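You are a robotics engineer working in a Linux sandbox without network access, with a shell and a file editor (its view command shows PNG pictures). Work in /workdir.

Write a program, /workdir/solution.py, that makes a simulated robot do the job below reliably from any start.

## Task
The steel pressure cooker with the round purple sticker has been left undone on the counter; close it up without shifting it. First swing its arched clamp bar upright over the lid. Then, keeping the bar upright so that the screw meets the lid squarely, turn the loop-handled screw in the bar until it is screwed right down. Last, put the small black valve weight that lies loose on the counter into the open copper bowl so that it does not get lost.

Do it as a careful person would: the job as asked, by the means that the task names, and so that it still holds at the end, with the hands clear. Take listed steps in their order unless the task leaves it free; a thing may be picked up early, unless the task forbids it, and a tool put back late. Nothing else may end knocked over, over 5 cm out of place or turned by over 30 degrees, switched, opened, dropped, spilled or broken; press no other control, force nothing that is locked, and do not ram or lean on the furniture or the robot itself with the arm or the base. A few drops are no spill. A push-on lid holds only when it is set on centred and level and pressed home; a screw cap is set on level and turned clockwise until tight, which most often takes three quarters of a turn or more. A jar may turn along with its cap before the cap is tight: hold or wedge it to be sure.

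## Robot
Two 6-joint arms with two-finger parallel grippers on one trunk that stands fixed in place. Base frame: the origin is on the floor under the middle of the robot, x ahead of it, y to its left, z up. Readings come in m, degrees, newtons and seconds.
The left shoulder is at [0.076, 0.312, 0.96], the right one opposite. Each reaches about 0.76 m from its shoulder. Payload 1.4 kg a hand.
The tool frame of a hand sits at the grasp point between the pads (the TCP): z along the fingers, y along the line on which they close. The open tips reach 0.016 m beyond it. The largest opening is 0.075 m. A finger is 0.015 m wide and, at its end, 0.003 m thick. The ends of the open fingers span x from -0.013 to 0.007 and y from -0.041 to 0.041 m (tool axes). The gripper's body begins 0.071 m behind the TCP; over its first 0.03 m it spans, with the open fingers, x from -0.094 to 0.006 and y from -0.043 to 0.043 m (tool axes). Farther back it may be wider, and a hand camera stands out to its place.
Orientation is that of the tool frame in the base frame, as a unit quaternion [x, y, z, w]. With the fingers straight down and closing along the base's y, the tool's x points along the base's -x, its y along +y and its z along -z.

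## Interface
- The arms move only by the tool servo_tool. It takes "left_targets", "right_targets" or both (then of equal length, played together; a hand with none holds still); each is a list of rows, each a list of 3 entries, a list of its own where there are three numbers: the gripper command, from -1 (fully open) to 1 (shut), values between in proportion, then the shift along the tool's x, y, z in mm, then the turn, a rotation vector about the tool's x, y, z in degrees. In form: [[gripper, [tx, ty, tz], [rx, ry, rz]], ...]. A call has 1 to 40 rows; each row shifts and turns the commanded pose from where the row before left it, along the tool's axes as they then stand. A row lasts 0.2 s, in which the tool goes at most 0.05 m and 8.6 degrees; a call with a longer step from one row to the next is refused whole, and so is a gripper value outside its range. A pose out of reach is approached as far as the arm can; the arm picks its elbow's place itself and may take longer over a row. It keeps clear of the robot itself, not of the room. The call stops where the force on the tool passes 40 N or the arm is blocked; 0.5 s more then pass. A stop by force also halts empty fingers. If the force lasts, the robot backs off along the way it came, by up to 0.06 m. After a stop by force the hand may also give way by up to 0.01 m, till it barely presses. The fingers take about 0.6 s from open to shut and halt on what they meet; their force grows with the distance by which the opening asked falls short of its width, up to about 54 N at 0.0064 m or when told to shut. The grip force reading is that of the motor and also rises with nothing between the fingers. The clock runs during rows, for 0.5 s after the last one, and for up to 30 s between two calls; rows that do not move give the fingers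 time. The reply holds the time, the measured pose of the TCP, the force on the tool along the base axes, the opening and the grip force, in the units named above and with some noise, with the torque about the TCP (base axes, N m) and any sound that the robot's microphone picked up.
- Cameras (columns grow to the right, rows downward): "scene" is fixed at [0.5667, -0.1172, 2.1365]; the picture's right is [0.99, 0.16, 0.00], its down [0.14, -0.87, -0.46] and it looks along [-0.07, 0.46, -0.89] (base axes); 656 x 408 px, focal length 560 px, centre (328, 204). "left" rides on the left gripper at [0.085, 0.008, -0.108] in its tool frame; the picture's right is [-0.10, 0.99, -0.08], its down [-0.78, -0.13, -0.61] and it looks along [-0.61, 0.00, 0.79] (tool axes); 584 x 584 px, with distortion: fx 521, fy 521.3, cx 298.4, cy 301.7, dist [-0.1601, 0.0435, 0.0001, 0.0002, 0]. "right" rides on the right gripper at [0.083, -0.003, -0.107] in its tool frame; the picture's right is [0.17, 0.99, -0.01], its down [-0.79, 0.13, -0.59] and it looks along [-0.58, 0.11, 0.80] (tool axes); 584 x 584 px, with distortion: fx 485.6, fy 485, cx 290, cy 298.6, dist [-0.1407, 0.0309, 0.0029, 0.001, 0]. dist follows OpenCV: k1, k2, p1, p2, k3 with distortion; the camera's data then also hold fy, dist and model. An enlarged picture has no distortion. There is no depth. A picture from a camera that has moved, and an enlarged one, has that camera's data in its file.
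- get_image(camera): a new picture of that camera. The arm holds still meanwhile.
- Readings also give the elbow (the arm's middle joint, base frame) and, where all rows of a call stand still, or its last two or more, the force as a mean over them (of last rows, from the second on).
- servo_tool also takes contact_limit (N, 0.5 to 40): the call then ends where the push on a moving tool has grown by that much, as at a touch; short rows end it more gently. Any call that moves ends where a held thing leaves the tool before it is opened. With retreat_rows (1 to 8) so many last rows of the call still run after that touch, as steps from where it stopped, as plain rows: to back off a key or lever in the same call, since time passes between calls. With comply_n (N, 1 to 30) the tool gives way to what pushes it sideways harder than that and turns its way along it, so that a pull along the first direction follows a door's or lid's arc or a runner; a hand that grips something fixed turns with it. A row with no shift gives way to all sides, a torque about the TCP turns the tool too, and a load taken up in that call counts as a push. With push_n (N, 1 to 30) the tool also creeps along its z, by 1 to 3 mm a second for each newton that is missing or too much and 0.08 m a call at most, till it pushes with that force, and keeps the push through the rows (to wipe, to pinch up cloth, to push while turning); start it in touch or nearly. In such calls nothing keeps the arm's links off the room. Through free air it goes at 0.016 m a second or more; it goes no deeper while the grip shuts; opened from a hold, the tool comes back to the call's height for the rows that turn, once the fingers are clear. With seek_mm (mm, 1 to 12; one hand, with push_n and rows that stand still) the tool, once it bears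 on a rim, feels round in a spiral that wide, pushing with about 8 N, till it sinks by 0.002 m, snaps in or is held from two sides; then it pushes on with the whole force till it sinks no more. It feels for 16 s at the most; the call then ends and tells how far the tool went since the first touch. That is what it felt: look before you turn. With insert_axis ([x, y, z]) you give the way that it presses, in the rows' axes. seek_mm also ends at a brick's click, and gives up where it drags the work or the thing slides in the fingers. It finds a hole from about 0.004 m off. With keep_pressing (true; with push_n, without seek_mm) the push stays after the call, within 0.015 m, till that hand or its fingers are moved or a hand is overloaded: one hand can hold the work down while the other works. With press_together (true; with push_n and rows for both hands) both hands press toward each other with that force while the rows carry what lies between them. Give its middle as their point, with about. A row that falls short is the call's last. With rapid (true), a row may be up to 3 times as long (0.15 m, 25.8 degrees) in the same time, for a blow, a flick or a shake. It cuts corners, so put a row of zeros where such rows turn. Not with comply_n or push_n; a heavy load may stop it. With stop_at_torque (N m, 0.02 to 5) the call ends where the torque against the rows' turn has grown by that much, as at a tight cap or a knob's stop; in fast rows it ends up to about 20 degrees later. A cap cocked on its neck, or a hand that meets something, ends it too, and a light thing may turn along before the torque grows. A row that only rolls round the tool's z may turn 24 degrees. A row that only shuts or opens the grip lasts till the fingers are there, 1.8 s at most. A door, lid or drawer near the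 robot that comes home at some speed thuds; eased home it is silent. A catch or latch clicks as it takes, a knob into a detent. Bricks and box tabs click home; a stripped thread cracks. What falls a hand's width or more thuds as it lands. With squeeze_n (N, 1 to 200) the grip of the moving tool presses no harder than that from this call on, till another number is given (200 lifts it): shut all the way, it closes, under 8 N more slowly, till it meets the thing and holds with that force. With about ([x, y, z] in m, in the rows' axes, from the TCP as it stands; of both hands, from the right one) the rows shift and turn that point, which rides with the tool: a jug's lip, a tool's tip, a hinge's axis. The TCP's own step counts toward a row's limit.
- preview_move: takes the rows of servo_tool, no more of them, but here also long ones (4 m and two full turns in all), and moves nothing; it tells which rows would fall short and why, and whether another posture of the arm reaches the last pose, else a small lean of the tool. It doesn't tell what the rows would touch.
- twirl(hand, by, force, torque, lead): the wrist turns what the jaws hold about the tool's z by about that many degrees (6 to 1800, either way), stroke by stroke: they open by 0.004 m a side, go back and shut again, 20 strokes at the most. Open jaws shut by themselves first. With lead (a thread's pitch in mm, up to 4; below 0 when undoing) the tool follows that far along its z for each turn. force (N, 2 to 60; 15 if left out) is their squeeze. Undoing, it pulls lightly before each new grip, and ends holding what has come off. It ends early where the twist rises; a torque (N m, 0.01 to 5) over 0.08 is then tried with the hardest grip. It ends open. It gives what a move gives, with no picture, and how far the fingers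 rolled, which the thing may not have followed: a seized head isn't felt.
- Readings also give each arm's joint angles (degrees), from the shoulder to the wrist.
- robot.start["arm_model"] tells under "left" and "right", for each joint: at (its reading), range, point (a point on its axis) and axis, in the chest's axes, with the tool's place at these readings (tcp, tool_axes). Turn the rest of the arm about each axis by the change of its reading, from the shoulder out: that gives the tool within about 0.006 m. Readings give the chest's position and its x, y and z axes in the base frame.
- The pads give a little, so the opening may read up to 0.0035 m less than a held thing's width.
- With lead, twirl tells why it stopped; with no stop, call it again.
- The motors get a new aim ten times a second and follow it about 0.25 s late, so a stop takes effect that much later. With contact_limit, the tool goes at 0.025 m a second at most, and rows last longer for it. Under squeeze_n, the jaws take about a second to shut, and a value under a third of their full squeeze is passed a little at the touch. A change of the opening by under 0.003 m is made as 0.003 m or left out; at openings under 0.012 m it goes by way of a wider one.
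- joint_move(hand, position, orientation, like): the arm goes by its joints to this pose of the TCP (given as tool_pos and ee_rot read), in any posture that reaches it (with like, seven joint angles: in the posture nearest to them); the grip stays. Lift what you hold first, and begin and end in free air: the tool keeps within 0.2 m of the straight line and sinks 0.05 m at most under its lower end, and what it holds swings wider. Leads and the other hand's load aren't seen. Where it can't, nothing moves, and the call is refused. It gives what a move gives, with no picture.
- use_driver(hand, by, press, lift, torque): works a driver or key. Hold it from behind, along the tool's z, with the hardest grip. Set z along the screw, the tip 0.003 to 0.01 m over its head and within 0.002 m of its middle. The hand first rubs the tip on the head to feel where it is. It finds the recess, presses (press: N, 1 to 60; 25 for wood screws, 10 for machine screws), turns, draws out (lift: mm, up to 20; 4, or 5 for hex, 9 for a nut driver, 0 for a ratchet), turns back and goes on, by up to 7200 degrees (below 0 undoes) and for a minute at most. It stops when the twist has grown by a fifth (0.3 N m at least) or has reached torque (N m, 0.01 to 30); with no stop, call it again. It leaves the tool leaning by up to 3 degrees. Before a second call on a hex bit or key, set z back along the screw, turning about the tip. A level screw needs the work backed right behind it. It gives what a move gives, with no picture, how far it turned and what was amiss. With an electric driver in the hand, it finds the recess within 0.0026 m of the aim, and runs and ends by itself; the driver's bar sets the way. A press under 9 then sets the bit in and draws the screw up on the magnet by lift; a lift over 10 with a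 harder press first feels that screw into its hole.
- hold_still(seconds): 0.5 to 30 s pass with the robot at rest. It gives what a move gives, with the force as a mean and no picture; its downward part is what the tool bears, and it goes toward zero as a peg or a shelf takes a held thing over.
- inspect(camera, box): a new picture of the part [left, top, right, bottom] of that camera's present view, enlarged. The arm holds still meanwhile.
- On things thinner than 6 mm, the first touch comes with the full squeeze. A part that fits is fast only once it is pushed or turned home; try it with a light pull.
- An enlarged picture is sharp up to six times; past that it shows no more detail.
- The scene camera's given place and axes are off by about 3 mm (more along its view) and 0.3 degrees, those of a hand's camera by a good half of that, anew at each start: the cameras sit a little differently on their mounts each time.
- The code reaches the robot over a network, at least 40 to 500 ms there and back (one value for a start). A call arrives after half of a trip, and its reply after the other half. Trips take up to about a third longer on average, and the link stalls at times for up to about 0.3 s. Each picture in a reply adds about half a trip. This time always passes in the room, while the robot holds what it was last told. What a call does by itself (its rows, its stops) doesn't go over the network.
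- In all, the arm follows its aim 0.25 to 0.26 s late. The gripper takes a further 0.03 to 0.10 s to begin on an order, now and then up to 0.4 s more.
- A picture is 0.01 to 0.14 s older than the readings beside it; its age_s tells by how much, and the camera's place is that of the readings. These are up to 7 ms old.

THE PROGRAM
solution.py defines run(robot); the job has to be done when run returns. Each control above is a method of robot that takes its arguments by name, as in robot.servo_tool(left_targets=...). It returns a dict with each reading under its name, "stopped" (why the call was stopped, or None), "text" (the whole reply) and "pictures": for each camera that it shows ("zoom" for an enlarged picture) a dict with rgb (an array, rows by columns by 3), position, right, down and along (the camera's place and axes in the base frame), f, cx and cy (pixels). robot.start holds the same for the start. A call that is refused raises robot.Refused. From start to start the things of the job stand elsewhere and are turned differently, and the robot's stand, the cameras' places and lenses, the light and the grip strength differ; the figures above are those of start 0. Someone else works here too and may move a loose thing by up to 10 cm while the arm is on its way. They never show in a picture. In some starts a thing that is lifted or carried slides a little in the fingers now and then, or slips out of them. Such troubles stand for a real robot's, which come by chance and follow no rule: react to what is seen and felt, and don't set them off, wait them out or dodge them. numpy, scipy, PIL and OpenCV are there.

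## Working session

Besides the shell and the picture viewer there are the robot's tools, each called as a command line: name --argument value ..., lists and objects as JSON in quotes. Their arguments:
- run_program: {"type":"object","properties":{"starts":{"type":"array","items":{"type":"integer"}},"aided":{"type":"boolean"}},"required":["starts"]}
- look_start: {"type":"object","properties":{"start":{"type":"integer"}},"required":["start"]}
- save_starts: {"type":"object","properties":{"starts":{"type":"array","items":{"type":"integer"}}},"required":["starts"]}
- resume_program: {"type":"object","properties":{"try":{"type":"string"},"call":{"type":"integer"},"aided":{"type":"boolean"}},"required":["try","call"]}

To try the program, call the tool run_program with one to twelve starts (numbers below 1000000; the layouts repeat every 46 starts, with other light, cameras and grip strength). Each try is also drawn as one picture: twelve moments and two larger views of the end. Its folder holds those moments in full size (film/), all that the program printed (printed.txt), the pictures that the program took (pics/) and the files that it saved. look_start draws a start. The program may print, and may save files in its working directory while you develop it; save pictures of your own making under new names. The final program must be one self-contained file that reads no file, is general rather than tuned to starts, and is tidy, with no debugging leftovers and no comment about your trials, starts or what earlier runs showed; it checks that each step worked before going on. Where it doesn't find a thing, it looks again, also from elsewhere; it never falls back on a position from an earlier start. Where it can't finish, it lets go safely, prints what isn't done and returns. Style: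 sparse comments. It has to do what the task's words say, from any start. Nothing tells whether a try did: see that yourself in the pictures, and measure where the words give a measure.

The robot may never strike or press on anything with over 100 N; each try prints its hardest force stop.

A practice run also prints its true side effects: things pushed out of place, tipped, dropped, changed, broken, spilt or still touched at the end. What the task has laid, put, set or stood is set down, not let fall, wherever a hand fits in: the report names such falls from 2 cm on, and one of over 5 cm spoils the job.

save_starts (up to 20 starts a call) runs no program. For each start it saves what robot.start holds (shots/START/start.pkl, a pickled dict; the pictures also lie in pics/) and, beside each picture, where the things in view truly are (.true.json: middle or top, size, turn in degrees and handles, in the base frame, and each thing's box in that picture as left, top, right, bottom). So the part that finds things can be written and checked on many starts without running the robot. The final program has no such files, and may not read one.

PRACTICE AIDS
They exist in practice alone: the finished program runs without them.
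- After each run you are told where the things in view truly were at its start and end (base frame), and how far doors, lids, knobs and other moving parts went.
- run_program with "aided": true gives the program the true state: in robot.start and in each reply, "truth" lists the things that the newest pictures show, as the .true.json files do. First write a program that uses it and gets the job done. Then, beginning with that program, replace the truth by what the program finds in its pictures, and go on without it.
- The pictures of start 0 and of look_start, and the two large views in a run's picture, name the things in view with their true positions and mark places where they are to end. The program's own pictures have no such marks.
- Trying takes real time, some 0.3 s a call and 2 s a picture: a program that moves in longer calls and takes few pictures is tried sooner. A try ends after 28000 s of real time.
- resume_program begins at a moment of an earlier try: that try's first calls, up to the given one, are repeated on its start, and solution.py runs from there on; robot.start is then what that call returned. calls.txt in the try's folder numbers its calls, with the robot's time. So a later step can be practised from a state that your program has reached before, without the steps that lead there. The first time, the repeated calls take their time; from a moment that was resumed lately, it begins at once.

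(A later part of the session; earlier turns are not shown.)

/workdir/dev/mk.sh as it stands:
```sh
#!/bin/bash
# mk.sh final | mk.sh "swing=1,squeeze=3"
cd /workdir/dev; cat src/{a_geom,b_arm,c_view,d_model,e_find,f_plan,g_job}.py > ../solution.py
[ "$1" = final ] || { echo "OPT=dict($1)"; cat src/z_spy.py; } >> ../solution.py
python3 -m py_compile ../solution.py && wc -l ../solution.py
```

```bash
cd /workdir/dev/src; cat g_job.py; diff -r ../../tmp/src_031 . 
```

```text
# ---------------------------------------------------------------- the job

UPRIGHT = 11
SHUT, NEARLY_SHUT = 3, 13
ATTEMPTS = 7
RETREAT = (0.01, 0), (0.03, 0.003), (0.06, 0.02), (0.09, 0.03)
LOOKOUTS = [(aside, -15, 65, 83, 90, roll) for aside, roll in ((-15, -90), (15, 90), (-25, 90), (25, -90))]


def came_to_stop(looks, seats):
    """Whether the loop stays at its only likely seat under a further push, or the pot begins to go along with it."""
    near = [cooker for cooker in looks if cooker.loop - max(seats) < NEARLY_SHUT]
    if len(near) < 2 or near[-1] is not looks[-1]:
        return False
    if len(seats) == 1 and sum(cooker.loop - max(seats) < SHUT for cooker in near) >= 2:
        return True
    return near[-2].loop - near[-1].loop < 2 and (length(near[-1].hinge - near[0].hinge) > 0.002
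                                                  or near[0].yaw - near[-1].yaw > 2)


class Job:
    def __init__(self, robot):
        self.robot = robot
        self.arms = {side: Arm(robot, side) for side in SIDES}
        self.latest = {}
        self.cooker = self.bowl = self.weight = self.empty_floor = self.arm_out = None
        self.evidence, self.lifted, self.lay_still = Counter(), False, False

    # ---- looking

    def view_of(self, camera, picture):
        view = View.of(picture)
        for arm in self.arms.values():
            parts = hand_parts(arm.pose, arm.gap)
            if camera == arm.side:
                view.ride_on(arm.reading[0], arm.error)
            for part in {arm.side: parts[:3], "scene": parts[2:]}.get(camera, []):
                view.hide(part)
        return view

    def look(self, camera):
        picture = self.robot.get_image(camera=camera)["pictures"][camera]
        view = self.view_of(camera, picture)
        self.latest[camera] = picture, view
        return view

    def zoom(self, camera, middle, radius):
        box = box_around(*self.latest[camera], middle, radius)
        return self.view_of(camera, self.robot.inspect(camera=camera, box=box)["pictures"]["zoom"])

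    def align(self, arm, model, least=0.3, nearer=()):
        """Learn the hand's error from its view of a known thing. Gives that view, or None if the thing isn't there."""
        view = self.look(arm.side)
        error = hand_error(model, view, arm.error, arm.doubt * ERROR_SPREAD, nearer)
        if support(model, view, error) < least:
            return None
        arm.error, arm.doubt = error, 0.4
        return view

    def search(self, spot, name):
        """Look with the fixed camera, then again with the arms elsewhere, and through the hands' cameras."""
        self.withdraw()
        found = spot("scene")
        for lookout, arm in product(LOOKOUTS, self.arms.values()):
            found = found or self.look_out(arm, lookout, spot)
        if not found:
            raise Failed(f"the {name} is not in sight")
        return found

    def look_out(self, arm, lookout, spot):
        toward = -SIDES[arm.side] * bearing(self.cooker.hinge - arm_root(arm.side)) if self.cooker else 0
        arm.jaws(MAX_GAP)
        arm.take([min(toward + lookout[0], 60), *lookout[1:]])
        found = spot("scene")
        if self.cooker and not found:
            self.align(arm, self.cooker)
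            found = spot(arm.side)
        arm.take([0, *FOLDED])
        return found

    def spot_cooker(self, camera):
        if camera != "scene":
            return None
        for guess in cooker_guesses(self.look(camera), self.cooker):
            view = self.zoom(camera, guess.point(0.06, guess.tilt), 0.16)
            cooker = measured(guess, view)
            if support(cooker, view) > 0.45:
                return cooker.facing(self.cooker.yaw if self.cooker else 180)
        return None

    def spot_bowl(self, camera):
        for guess in bowl_guesses(self.look(camera), self.cooker)[:3]:
            view = self.zoom(camera, guess.middle, 0.12)
            bowl = best_fit([guess], BOWL_SPREAD, view, 10)
            if bowl_likeness(bowl, view) > 0.35:
                return bowl
        return None

    def spot_weight(self, camera):
        for guess in weight_guesses(self.look(camera), self.cooker)[:4]:
            view = self.zoom(camera, guess.middle, 0.09 if camera == "scene" else 0.18)
            weight = best_fit(weight_poses(guess), WEIGHT_SPREAD, view, 14, 20)
            if is_weight(weight, view):
                return weight
        return None

    def weight_in_bowl(self):
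        floor = bowl_floor(self.bowl, self.zoom("scene", self.bowl.middle, 0.12))
        if not self.lifted:
            self.empty_floor = floor
        return newly_black(*floor, *self.empty_floor)

    def watch(self, arm=None):
        """Bring the cooker's state up to date, and with it the error of the hand that is near it."""
        cooker = self.cooker
        view = self.zoom("scene", cooker.point(0.08, cooker.tilt), 0.145)
        hidden_by_hand = view.trace(cooker)[2].mean() < 0.25
        if not hidden_by_hand:
            cooker = posed(cooker, view)
            if support(cooker, view) < 0.2:
                raise Failed("the cooker is not where it was")
        if arm:
            close = self.align(arm, self.seated(cooker), 0)
            self.count_turns(cooker, *spindle_lift(cooker, close, arm.error))
            cooker, arm.error = seen_twice(self.seated(cooker), view, close, arm.error, arm.doubt * ERROR_SPREAD)
            if support(cooker, close, arm.error) < 0.25:
                arm.error = arm.sure_error
                raise Failed("the hand's camera does not see the screw")
            arm.sure_error = arm.error
            if arm.gap < 2 * PUSH_GAP:
                arm.error = arm.error + np.r_[fingertip_shift(Fingertips(arm.pose, arm.gap), view), 0, 0, 0]
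        self.cooker = self.seated(cooker)

    def seated(self, cooker):
        return cooker.seated_at(max(cooker.seats, key=lambda seat: self.evidence[seat]))

    def likely_seats(self, earlier=()):
        best = round(self.cooker.seat)
        enough = self.evidence[best] / 2 - 0.1
        return {best} | {seat for seat in self.cooker.seats
                         if seat < self.cooker.loop + 6 and (seat in earlier or self.evidence[seat] > enough)}

    def count_turns(self, cooker, lift, clarity):
        """The screw's lift tells the half turns that are left; each look adds to the evidence for them."""
        for seat in cooker.seats:
            fit = np.exp(-((cooker.seated_at(seat).lift - lift) / 0.0015)**2)
            self.evidence[seat] += clarity * (fit - self.evidence[seat]) * 0.7

    # ---- moving

    def room(self, arm, pose):
        hand = pose[0] + hand_points(arm.gap)[::3] @ pose[1].T
        return min(self.cooker.clearance(hand), self.cooker.clearance(arm_points(arm.side, pose)) - 0.035,
                   self.bowl.headroom(hand, 0) if self.bowl else hand[:, 2].min() - self.cooker.counter)

    def travel(self, arm, pose, room=0.06):
        """Go by the joints, along the shortest of a few routes that leaves about this much room."""
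        if self.arm_out is not arm:
            self.withdraw()
        ends = arm.aim, arm.as_read(pose)
        first, last, *over = (solve_arm(arm.side, *nearest_pose(arm.side, *raised(end, height)))[0]
                              for height in (0, 0.09) for end in ends)
        folded = [np.r_[joints[0], FOLDED] for joints in (first, last)]
        routes = [[arm.truly(p) for p in joint_route(arm.side, [first, *out, *middle, *back, last])]
                  for out, middle, back in product(([], over[:1]), ([], folded[:1], folded), ([], over[1:]))]
        self.arm_out, arm.lead, arm.doubt = arm, np.zeros(3), 1.0
        costs = [sum(1 + shortfall(self.room(arm, p), room, room / 5)**2 for p in route) for route in routes]
        arm.follow(routes[np.argmin(costs)])

    def withdraw(self):
        """Fold up the arm that is out. Of its error, only what the cooker showed is kept: loose things may mislead."""
        arm = self.arm_out
        if arm:
            self.travel(arm, arm.truly(place_arm(arm.side, [arm.posture[0], *FOLDED])[0]))
            self.arm_out, arm.error = None, arm.sure_error
            arm.anchor()

    def raise_arms(self):
        self.cooker = self.spot_cooker("scene")
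        for arm in self.arms.values():
            arm.take(*plan_rise(arm, self.cooker))
            arm.anchor()

    def best_arm(self, plan):
        (cost, *result), arm = min(((plan(arm), arm) for arm in self.arms.values()), key=lambda pair: pair[0][0])
        if cost > COST_LIMIT:
            raise Failed("neither arm can safely get at the work")
        return arm, *result

    # ---- the bar

    def swing_bar(self):
        planned = self.cooker
        arm, opening, pose_at = self.best_arm(lambda arm: plan_swing(arm, planned))
        arm.jaws(opening)
        self.travel(arm, backed_off(pose_at(planned, planned.tilt), STAND_OFF))
        self.watch(arm)
        home = self.cooker
        if length(home.middle - planned.middle) > 0.015:
            raise Failed("the cooker has been moved")
        try:
            for distance in (STAND_OFF, 0.055, 0.028, 0):
                arm.settle(backed_off(pose_at(home, home.tilt), distance))
                if 0 < distance < STAND_OFF and not self.align(arm, home, 0.22):
                    raise Failed("the screw is not where it was")
            arm.jaws(0, squeeze=5)
            self.lift_bar(arm, home, pose_at)
        finally:
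            arm.jaws(opening)
            arm.track([raised(backed_off(arm.pose, distance), height) for distance, height in RETREAT], 0.01)
        self.cooker = self.cooker._replace(loop=home.loop)
        self.watch()

    def lift_bar(self, arm, home, pose_at):
        """Follow the bar's arc; wherever the pot begins to slide, the hand gives way by as much."""
        aimed, give = home.tilt, np.zeros(3)
        self.watch()
        for goal in (56, 40, 22, 8, 2, 0, -1):
            seen = self.cooker
            if arm.gap < 0.004:
                raise Failed("the screw is not between the fingers")
            if seen.tilt > 15:
                give += np.clip(home.point(0.13, seen.tilt) - seen.middle, -0.007, 0.007)
            if seen.tilt > max(goal, 1.5):
                tilts = np.linspace(aimed, max(aimed - seen.tilt, -10) + goal, 5)[1:]
                poses = [raised(pose_at(home, tilt), -SINK * (1 - tilt / home.tilt)) for tilt in tilts]
                arm.follow([(pos + give, axes) for pos, axes in poses], 0.006)
                aimed, self.cooker = tilts[-1], seen._replace(tilt=goal, loop=home.loop)
                self.watch()

    # ---- the screw

    def check_upright(self):
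        if self.cooker.tilt > UPRIGHT:
            raise Failed("the bar does not stay upright")

    def turn_screw(self):
        self.check_upright()
        arm, axes = self.best_arm(lambda arm: plan_push(arm, self.cooker))
        arm.jaws(PUSH_GAP)
        self.travel(arm, raised(push_pose(self.cooker, axes, (-0.09, -0.04)), -0.025))
        self.watch(arm)
        axes, tight = plan_push(arm, self.cooker)[1], False
        for _ in range(12):
            arm.settle(push_pose(self.cooker, axes, (-0.065, -0.025)), 0.015)
            self.watch(arm)
            self.check_upright()
            if tight and self.cooker.unscrewed < NEARLY_SHUT:
                return
            tight = self.stroke(arm, axes)
        raise Failed("the screw does not go down")

    def stroke(self, arm, axes):
        """Push one end of the loop round by up to half a turn, by sight. Tells whether the screw came to its stop."""
        radius, path = PUSH_RADIUS * self.cooker.scale, self.cooker

        def move(points, step=0.006):
            arm.track([push_pose(path, axes, point) for point in points], step)

        loop_end = (bearing(axes @ WEDGE[:, 2]) + 90 - path.yaw - path.loop + 58) % 180 - 58
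        tip = loop_end - np.interp(loop_end, [-20, 30, 70], [38, 45, 32])
        entry = stroke_point(tip, radius)
        move([(-0.065, entry[1]), (-0.05, entry[1]), entry], 0.012)
        looks, seats = [], self.likely_seats()
        try:
            while not came_to_stop(looks, seats):
                shut_at = loop_end + path.loop - max(seats)
                last = shut_at + 25 if shut_at < STROKE_END + 30 else STROKE_END
                if not looks:
                    step = max(min(shut_at - 30, loop_end + 70) - tip, 1)
                elif shut_at < last:
                    step = np.clip(0.7 * min(self.cooker.loop - max(seats), shut_at - tip - 10), 4, 60)
                else:
                    step = 180
                goal = min(tip + step, last)
                move([stroke_point(a, radius) for a in np.linspace(tip, goal, int(abs(goal - tip) / 20) + 2)[1:]])
                self.cooker, tip = self.cooker._replace(loop=path.loop - max(goal - loop_end, 0)), goal
                if tip == last:
                    return False
                self.watch(arm)
                self.check_upright()
                looks, seats = [*looks, self.cooker], self.likely_seats(seats)
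                if tip - loop_end > path.loop - self.cooker.loop + 45:
                    return False
            self.evidence = Counter({max(seats): 1})
            return True
        finally:
            arm.lead = np.zeros(3)
            clear = stroke_point(min(tip, STROKE_END) - 25, radius + 0.003)
            move([clear, (-0.065, clear[1])], 0.01)

    def close_cooker(self):
        cooker = self.search(self.spot_cooker, "cooker")
        self.evidence = Counter({min(cooker.seats, key=lambda seat: abs(seat - cooker.seat)): 0.02})
        self.cooker = self.seated(cooker)
        self.bowl = self.spot_bowl("scene")
        if self.cooker.tilt > UPRIGHT:
            self.swing_bar()
        self.turn_screw()

    # ---- the weight

    def take_aim(self, arm, weight):
        """A weight that lay still since the last attempt may merely be hidden; an earlier look or the bowl will do."""
        depths = -0.024, -0.016, -0.008, 0.008, 0.016, 0.024
        if self.align(arm, weight, 0.5, depths):
            return True
        if self.lay_still and arm.doubt == 1:
            self.align(arm, self.bowl, 0.4)
            self.align(arm, weight, 0.35, depths)
        return self.lay_still and arm.doubt < 1

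    def close_in(self, arm, weight, poses):
        """Go through these poses, with a look at the weight before each step."""
        self.travel(arm, poses[0])
        for pose in poses[1:]:
            if not self.take_aim(arm, weight):
                arm.follow(poses[:1])
                raise Failed("the weight is not where it was")
            arm.settle(pose)

    def pull(self, arm, weight, poses):
        start, end = poses
        arm.jaws(0, squeeze=25)
        self.close_in(arm, weight, [raised(hover(start), 0.025), raised(hover(start, 0.5), 0.025),
                                    raised(start, 0.03), start])
        arm.track(between(start, end, 0.015, 8), 0.005)
        arm.follow([raised(end, 0.04)], 0.008)

    def pick(self, arm, weight, pose):
        arm.jaws(PICK_GAP)
        self.close_in(arm, weight, [hover(pose, part) for part in (1.1, 0.65, 0.3, 0)])
        arm.jaws(0, squeeze=25)
        if arm.holding:
            self.lifted = True
            arm.follow([raised(hover(pose, 0.3), 0.025)], 0.01)
        if not arm.holding:
            raise Failed("the weight is not between the fingers")

    def place(self, arm):
        """Tells whether the bowl was there to take the weight."""
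        pose = plan_release(arm, self.bowl, self.cooker)[1]
        self.travel(arm, raised(backed_off(pose, 0.06), self.bowl.middle[2] + 0.045 - pose[0][2]), 0.04)
        if not self.align(arm, self.bowl):
            return False
        pose = plan_release(arm, self.bowl, self.cooker)[1]
        above = self.bowl.middle[2] + 0.03 - pose[0][2]
        for part in (1, 0.6):
            arm.track([poised(pose, part * above)])
            if not self.align(arm, self.bowl):
                arm.follow([poised(pose, above + 0.02)])
                return False
        arm.settle(raised(pose, -0.004), 0.005)
        arm.jaws(RELEASE_GAP)
        arm.track([poised(pose, 0.01), poised(pose, above)], 0.008)
        return True

    def carry(self, arm, weight, pose):
        try:
            self.pick(arm, weight, pose)
            for _ in range(3):
                if self.place(arm):
                    return
                self.travel(arm, hover(pose), 0.04)
                self.bowl = self.spot_bowl("scene") or self.bowl
            raise Failed("the bowl is not where it was")
        finally:
            if arm.holding:
                self.travel(arm, hover(pose), 0.04)
                arm.settle(pose)
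                arm.jaws(PICK_GAP)
                arm.follow([hover(pose)])

    def plan_fetch(self, arm, weight):
        release_cost, release = plan_release(arm, self.bowl, self.cooker)
        pick_cost, pose = plan_pick(arm, weight, self.bowl, self.cooker, release)
        pull_cost, poses = plan_pull(arm, weight, self.bowl, self.cooker)
        if pull_cost < pick_cost:
            return release_cost + pull_cost, self.pull, poses
        return release_cost + pick_cost, self.carry, pose

    def stow_weight(self):
        for _ in range(4):
            self.bowl = self.search(self.spot_bowl, "bowl")
            if self.weight_in_bowl():
                return
            weight = self.search(self.spot_weight, "weight")
            self.lay_still = self.weight is not None and length(weight.middle - self.weight.middle) < 0.005
            self.weight = weight
            arm, fetch, plan = self.best_arm(lambda arm: self.plan_fetch(arm, weight))
            fetch(arm, weight, plan)
        raise Failed("the weight does not show in the bowl")

    def recheck_cooker(self):
        self.withdraw()
        self.watch()
        if self.cooker.tilt > UPRIGHT or self.cooker.unscrewed > 2 * NEARLY_SHUT:
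            self.close_cooker()

    def persist(self, step):
        for _ in range(ATTEMPTS):
            try:
                step()
                return True
            except (Failed, self.robot.Refused) as trouble:
                print("Trouble:", trouble)
        return False


def run(robot):
    job = Job(robot)
    job.persist(job.raise_arms)
    if not job.persist(job.close_cooker):
        print("Not done: the cooker is not closed, and the valve weight is not in the bowl.")
    elif not job.persist(job.stow_weight):
        print("Not done: the cooker is closed, but the valve weight is not in the bowl.")
    elif not job.persist(job.recheck_cooker):
        print("Not done: the valve weight is in the bowl, but the cooker no longer shows as closed.")
    else:
        print("Done: the cooker is closed and the valve weight is in the bowl.")
    job.persist(job.withdraw)
diff -r ../../tmp/src_031/g_job.py ./g_job.py
302a303,312
>     def take_aim(self, arm, weight):
>         """A weight that lay still since the last attempt may merely be hidden; an earlier look or the bowl will do."""
>         depths = -0.024, -0.016, -0.008, 0.008, 0.016, 0.024
>         if self.align(arm, weight, 0.5, depths):
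>             return True
>         if self.lay_still and arm.doubt == 1:
>             self.align(arm, self.bowl, 0.4)
>             self.align(arm, weight, 0.35, depths)
>         return self.lay_still and arm.doubt < 1
> 
306d315
<         least = 0.35 if self.lay_still else 0.5
308c317
<             if not self.align(arm, weight, least, (-0.024, -0.016, -0.008, 0.008, 0.016, 0.024)):
---
>             if not self.take_aim(arm, weight):
```

```bash
cd /workdir; tail -80 solution.py; sed -n 200,215p runs/032_start1041/calls.txt
```

```text
def r1(v,k=1000): return np.round(np.array(v)*k).astype(int).tolist()
class Spy:
    def __init__(s,robot):
        s.r=robot; s.start=robot.start; s.Refused=robot.Refused; s.th={}; s.pics=[]; s.n=0; s.stack=[]; s.job=None; s.t=0; s.note(robot.start,{}); s.c0=s.cooker()
    def note(s,r,kw):
        for t in r.get('truth',[]):
            for k in ('yoke','clamp screw','pressure cooker valve','copper weighing'):
                if t['name'].startswith(k): s.th[k.replace(' weighing','')]=dict(t,n=s.n)
        s.t=r.get('time',s.t)
        if 'left_tool_pos' in r: s.reading={k:v for k,v in r.items() if k.endswith(('tool_pos','ee_rot','gap'))}
        for k,p in r.get('pictures',{}).items():
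            j=s.job
            s.pics.append(dict(tag='/'.join(s.stack),n=s.n,name=k,camera=kw.get('camera'),cam=p,truth=dict(s.th),reading=s.reading,cooker=j and j.cooker and tuple(j.cooker),bowl=j and j.bowl and tuple(j.bowl),arms=j and {a.side:(a.error,a.doubt,a.gap) for a in j.arms.values()}))
    def __getattr__(s,n):
        def f(**kw):
            r=getattr(s.r,n)(**kw); s.n+=1; s.note(r,kw)
            if r.get('stopped') or 'out of reach' in r['text']: t=r['stopped'] or r['text'][r['text'].index('out of reach'):].split('\n')[0][48:]; log('STOP',s.n,t[:100])
            return r
        return f
    def cooker(s):
        if 'yoke' not in s.th or 'clamp screw' not in s.th: return None
        y,sc=s.th['yoke'],s.th['clamp screw']; piv=np.array(y['pivot']); lift=0.0141*sc['now']/1023; S=length(np.array(sc['centre'])-piv)/(0.1574+lift)
        return Cooker(piv[0],piv[1],piv[2]-0.9924*S,S,bearing(y['axis'])-90,y['now'],8+sc['now'],lift)
    def txt(s):
        c=s.cooker()
        return '%.0f/%.0f/%.0fmm/%.0f'%(c.tilt,c.loop-8,length(c.hinge-s.c0.hinge)*1000,wrap(c.yaw-s.c0.yaw)) if c else ''
def _wrap(name):
    old=getattr(Job,name)
    def f(self,*a,**k):
        S=self.robot; S.job=self; S.stack.append(name); out='EXC'
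        try: out=old(self,*a,**k); return out
        except Failed as e: out='FAILED '+str(e); raise
        finally:
            S.stack.pop(); c=self.cooker; arm=a[0] if a and isinstance(a[0],Arm) else None; t=''
            if name=='watch' and c: t='seen %.1f/%.0f(lift%+.0f) true %s'%(c.tilt,c.unscrewed,100*np.diff(sorted([0,*self.evidence.values()]))[-1],S.txt()); S.pics[-1]['after']=tuple(c)
            if name in('watch','align') and arm: t+=' err %s %s'%(r1(arm.error[:3]),r1(arm.error[3:],10))
            if name in('watch','align') or name[:4]=='spot': t+=' sup %.2f'%LAST[0]
            if name=='align': S.pics[-1].update(model=(type(a[1]).__name__,tuple(a[1])),result=arm.error); t+=' '+type(a[1]).__name__+(' UNSEEN' if out is None else '')
            if name[:4]=='spot' and isinstance(out,tuple): S.pics[-1].update(model=(type(out).__name__,tuple(out)),result=None); t+=' %s'%np.round(out,3).tolist()
            if name=='spot_weight': w=S.th.get('pressure cooker valve',{}); t+=' true %s %s'%(w.get('centre'),w.get('tilt'))
            if name in('travel','pick','place','pull'): t+=' %s %s gap %.1f'%(arm.side,r1(solve_arm(arm.side,*arm.reading)[0],1),arm.gap*1000)
            if name=='plan_fetch': t+=' %s %.0f'%(arm.side,out[0])
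            if name=='stroke': t+=' skew %.0f'%wrap(c.yaw+180-bearing(a[1]@WEDGE[:,2]))
            if not (name=='align' and S.stack[-1]=='watch'): log(' '*len(S.stack)+name,S.n,t,out if isinstance(out,(str,bool,np.bool_)) else '')
    setattr(Job,name,f)
for _n in list(vars(Job)):
    if not _n.startswith('_') and _n not in('room','zoom','look','view_of','persist','best_arm','check_upright','seated','likely_seats','count_turns','close_in','search','withdraw','look_out') and callable(getattr(Job,_n)): _wrap(_n)
LAST=[0]; _support=support
def support(*a): LAST[0]=_support(*a); return LAST[0]
_fs=fingertip_shift
def fingertip_shift(*a):
    s=_fs(*a)
    if s.any(): log('STOP',0,'   TIP',r1(s))
    return s
_send=Arm.send; SENT=[]
def _sd(self,rows,**k):
    aim=self.aim
    try: return _send(self,rows,**k)
    finally: SENT.append(dict(n=self.robot.n,tag='/'.join(self.robot.stack),side=self.side,aim=aim,reading=self.reading,joints=self.joints,gap=self.gap,error=self.error,lead=self.lead,grip=self.grip))
Arm.send=_sd
_run=run
ATTEMPTS=OPT.get('attempts',3)
if OPT.get('collect'):
    _stow=Job.stow_weight
    def _sw(self):
        if not hasattr(self,'collected'):
            self.collected=self.withdraw(); self.robot.stack.append('collect')
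            for g in weight_guesses(self.look('scene'),self.cooker)[:6]: self.zoom('scene',g.middle,0.09); self.robot.pics[-1]['guess']=tuple(g)
            self.robot.stack.pop()
        _stow(self)
    Job.stow_weight=_sw
if OPT.get('swing'): Job.turn_screw=lambda self:None
if OPT.get('noweight'): Job.stow_weight=lambda self:None
def run(robot):
    S=Spy(robot)
    try: _run(S)
    finally:
        pickle.dump(S.pics,open('data.pkl','wb')); pickle.dump(SENT,open('sent.pkl','wb')); print('END',S.txt(),'cpu %.0f'%_time.process_time())
if OPT.get('limit'): COST_LIMIT=OPT['limit']
if OPT.get('closed'): Job.turn_screw=lambda self:None; Job.recheck_cooker=lambda self:None
200 298.6 s get_image
201 299.4 s inspect
202 306.2 s servo_tool
203 311.8 s servo_tool
204 311.9 s get_image
205 313.9 s servo_tool
206 314.7 s servo_tool
207 314.8 s get_image
208 316.1 s servo_tool
209 321.4 s servo_tool
210 322.2 s joint_move
211 322.2 s get_image
212 323.4 s inspect
213 323.6 s inspect
214 323.8 s get_image
215 324.6 s inspect
```

resume_program --try "032_start1041" --call 210 --aided true

```text
start 1041: the program ran to its end; ended at 451 s after 74 calls; force stops 0; side effects: none; picture: runs/033_start1041/film.png
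truly, at the start (base frame, m): yoke of the sixth steel pressure cooker from the l middle [0.621, 0.07, 0.999], turned to 70.0 degrees (shut 0.0, open 70.0); clamp screw of the sixth steel pressure cooker fro middle [0.564, 0.118, 1.026], turned to 1023.1 degrees (shut 0.0, open 1080.0); pressure cooker valve weight middle [0.687, 0.212, 0.889], turned -75.0 degrees; copper weighing bowl middle [0.782, 0.297, 0.904], turned -93.0 degrees; clamp spindle of the sixth steel pressure cooker f middle [0.601, 0.087, 1.009], slid to 0.0138 (shut 0.0, open 0.016); steel pressure cooker middle [0.684, 0.017, 0.948], turned -130.0 degrees; right stock cupboard door middle [0.545, -0.235, 0.501], turned to 0.0 degrees (shut 0.0, open 108.0); pressure cooker lid middle [0.684, 0.017, 1.035], turned -130.0 degrees; left stock cupboard door middle [0.537, 0.201, 0.501], turned to 0.0 degrees (shut 0.0, open 108.0); gift card middle [0.578, 0.703, 0.88], turned -9.0 degrees; coin middle [0.755, 0.575, 0.88], turned -89.0 degrees
truly, at the end (base frame, m): yoke of the sixth steel pressure cooker from the l middle [0.683, 0.018, 1.057], turned to 0.0 degrees (shut 0.0, open 70.0); clamp screw of the sixth steel pressure cooker fro middle [0.683, 0.018, 1.122], turned to 1.2 degrees (shut 0.0, open 1080.0); pressure cooker valve weight middle [0.813, 0.291, 0.89], turned -118.0 degrees; copper weighing bowl middle [0.782, 0.299, 0.904], turned -92.0 degrees
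truly, parts that move: yoke of the sixth steel pressure cooker from the l turns from 0 (shut) to 70 (open) degrees: 70 at the start, -0 to 70 on the way, 0 at the end; clamp screw of the sixth steel pressure cooker fro turns from 0 (shut) to 1080 (open) degrees: 1023.1 at the start, 1.2 to 1038.2 on the way, 1.2 at the end; clamp spindle of the sixth steel pressure cooker f slides from 0 (shut) to 16 (open) mm: 13.8 at the start, 0 to 14 on the way, 0 at the end; right stock cupboard door turns from 0 (shut) to 108 (open) degrees: 0 at the start, 0 to 0 on the way, 0 at the end; left stock cupboard door turns from 0 (shut) to 108 (open) degrees: 0 at the start, 0 to 0 on the way, 0 at the end; shop scale tare button slides from 0 (shut) to 2 (open) mm: -0 at the start, -0 to -0 on the way, -0 at the end; card reader enter key slides from 0 (shut) to 2 (open) mm: -0 at the start, -0 to -0 on the way, -0 at the end; card reader five key slides from 0 (shut) to 2 (open) mm: -0 at the start, -0 to -0 on the way, -0 at the end
Done: the cooker is closed and the valve weight is in the bowl.
END 0/1/0mm/0 cpu 43
```

```bash
cd /workdir; cat runs/033_start1041/log.txt | cut -c1-170; cat runs/033_start1041/printed.txt
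```

```text
 spot_cooker 2  sup 0.67 [0.683, 0.02, 0.0, 0.972, 140.618, 0.008, 9.359, -0.0] 
raise_arms 6  
 spot_cooker 8  sup 0.67 [0.683, 0.02, 0.0, 0.973, 140.65, 0.117, 9.204, -0.001] 
 spot_bowl 10  sup 0.72 [0.781, 0.299, 0.875, 0.973, 0.009, -0.011] 
close_cooker 10  
 spot_bowl 12  sup 0.72 [0.781, 0.299, 0.875, 0.973, 0.01, -0.01] 
 weight_in_bowl 13  False
 spot_weight 15  sup 0.78 [0.764, 0.213, 0.875, 0.973, -0.032, 0.0] true [0.765, 0.212, 0.889] 0 
 plan_fetch 15  left 33 
 plan_fetch 15  right 6232 
  travel 17  left [11, 44, 76, -2, 92, -90] gap 0.0 
   align 18  err [-10, 0, 21] [-4, -16, -3] sup 0.78 Weight 
  take_aim 18  True
   align 21  err [-5, -3, 14] [-1, -19, -3] sup 0.72 Weight 
  take_aim 21  True
   align 26  err [-1, -8, 7] [-1, -23, -3] sup 0.58 Weight 
  take_aim 26  True
 pull 35  left [10, 45, 81, -4, 91, -91] gap 0.0 
 travel 36  left [10, -45, 110, 50, 90, 0] gap 0.0 
 spot_bowl 39  sup 0.73 [0.781, 0.299, 0.875, 0.973, 0.008, -0.01] 
 weight_in_bowl 40  False
 spot_weight 42  sup 0.84 [0.733, 0.22, 0.875, 0.973, -0.053, 0.0] true [0.734, 0.219, 0.889] 0 
 plan_fetch 42  left 23 
 plan_fetch 42  right 5123 
   travel 44  left [7, 44, 63, 22, 90, 0] gap 44.2 
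    align 45  err [-6, -5, 16] [-8, -26, -4] sup 0.79 Weight 
   take_aim 45  True
    align 50  err [2, -9, 10] [-9, -27, -5] sup 0.76 Weight 
   take_aim 50  True
    align 53  err [-4, -7, 10] [-8, -31, -5] sup 0.65 Weight 
   take_aim 53  True
  pick 59  left [7, 65, 33, 35, 91, 0] gap 16.8 
   travel 60  left [-1, 48, 55, 19, 90, -1] gap 16.8 
   align 61  err [-3, -6, 11] [-4, -45, -4] sup 0.68 Bowl 
   align 63  err [-1, -5, 9] [2, -45, -4] sup 0.72 Bowl 
   align 65  err [-1, -5, 9] [4, -42, -4] sup 0.64 Bowl 
  place 69  left [0, 62, 42, 13, 90, 0] gap 31.8 True
 carry 69  
 travel 70  left [0, -45, 109, 50, 90, 0] gap 31.8 
 spot_bowl 73  sup 0.72 [0.782, 0.301, 0.875, 0.973, 0.005, -0.007] 
 weight_in_bowl 74  True
stow_weight 74  
Done: the cooker is closed and the valve weight is in the bowl.
END 0/1/0mm/0 cpu 43
```

View /workdir/runs/033_start1041/film.png

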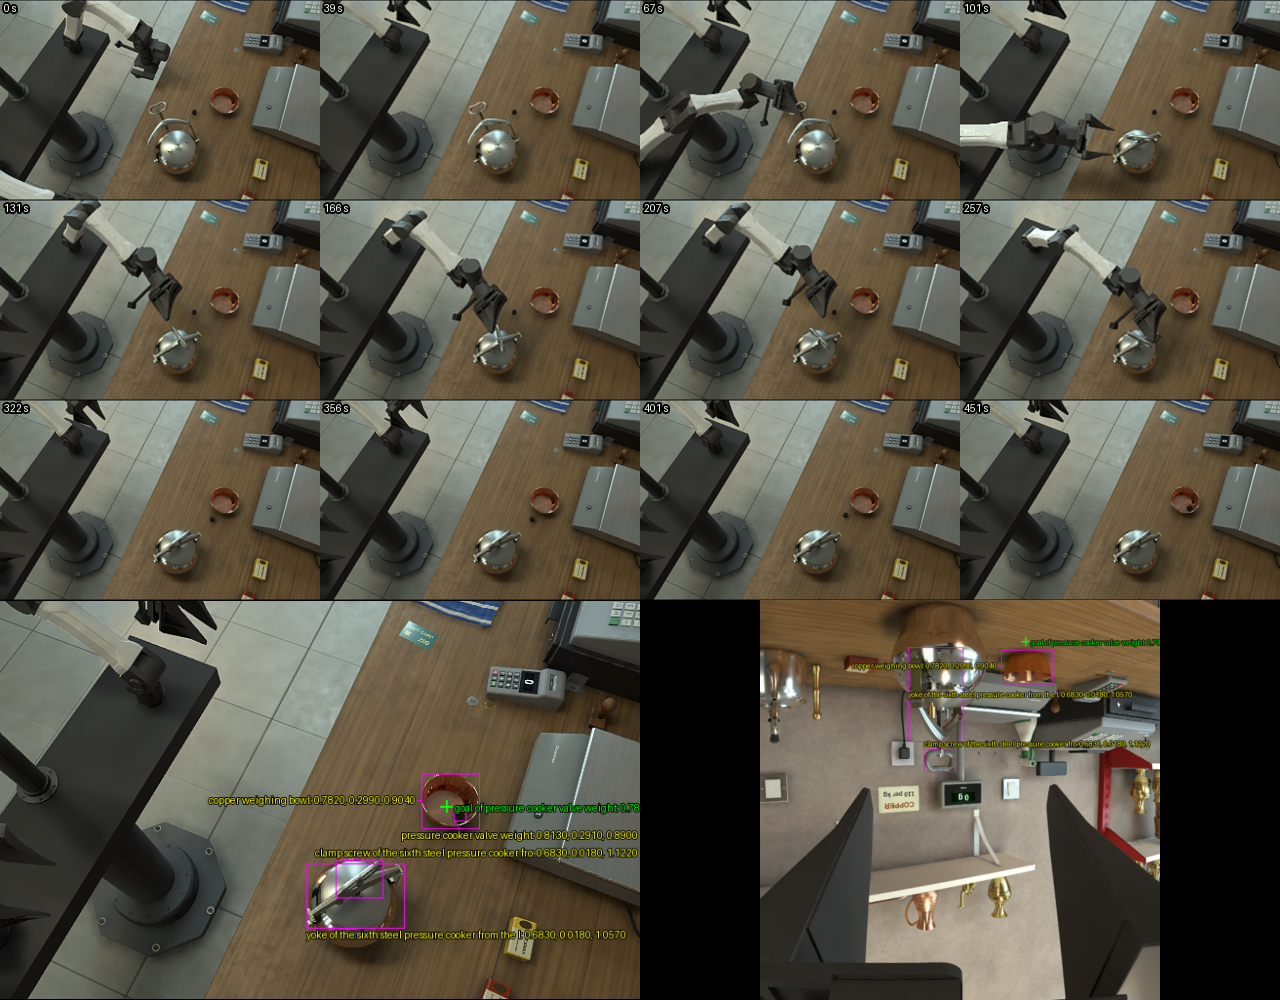

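```bash
cd /workdir/dev; ./mk.sh final; awk 'length>120' ../solution.py | wc -l; cp ../solution.py ../tmp/solution_034.py; rm -rf ../tmp/src_034; cp -r src ../tmp/src_034
```

```text
1519 ../solution.py
0
```

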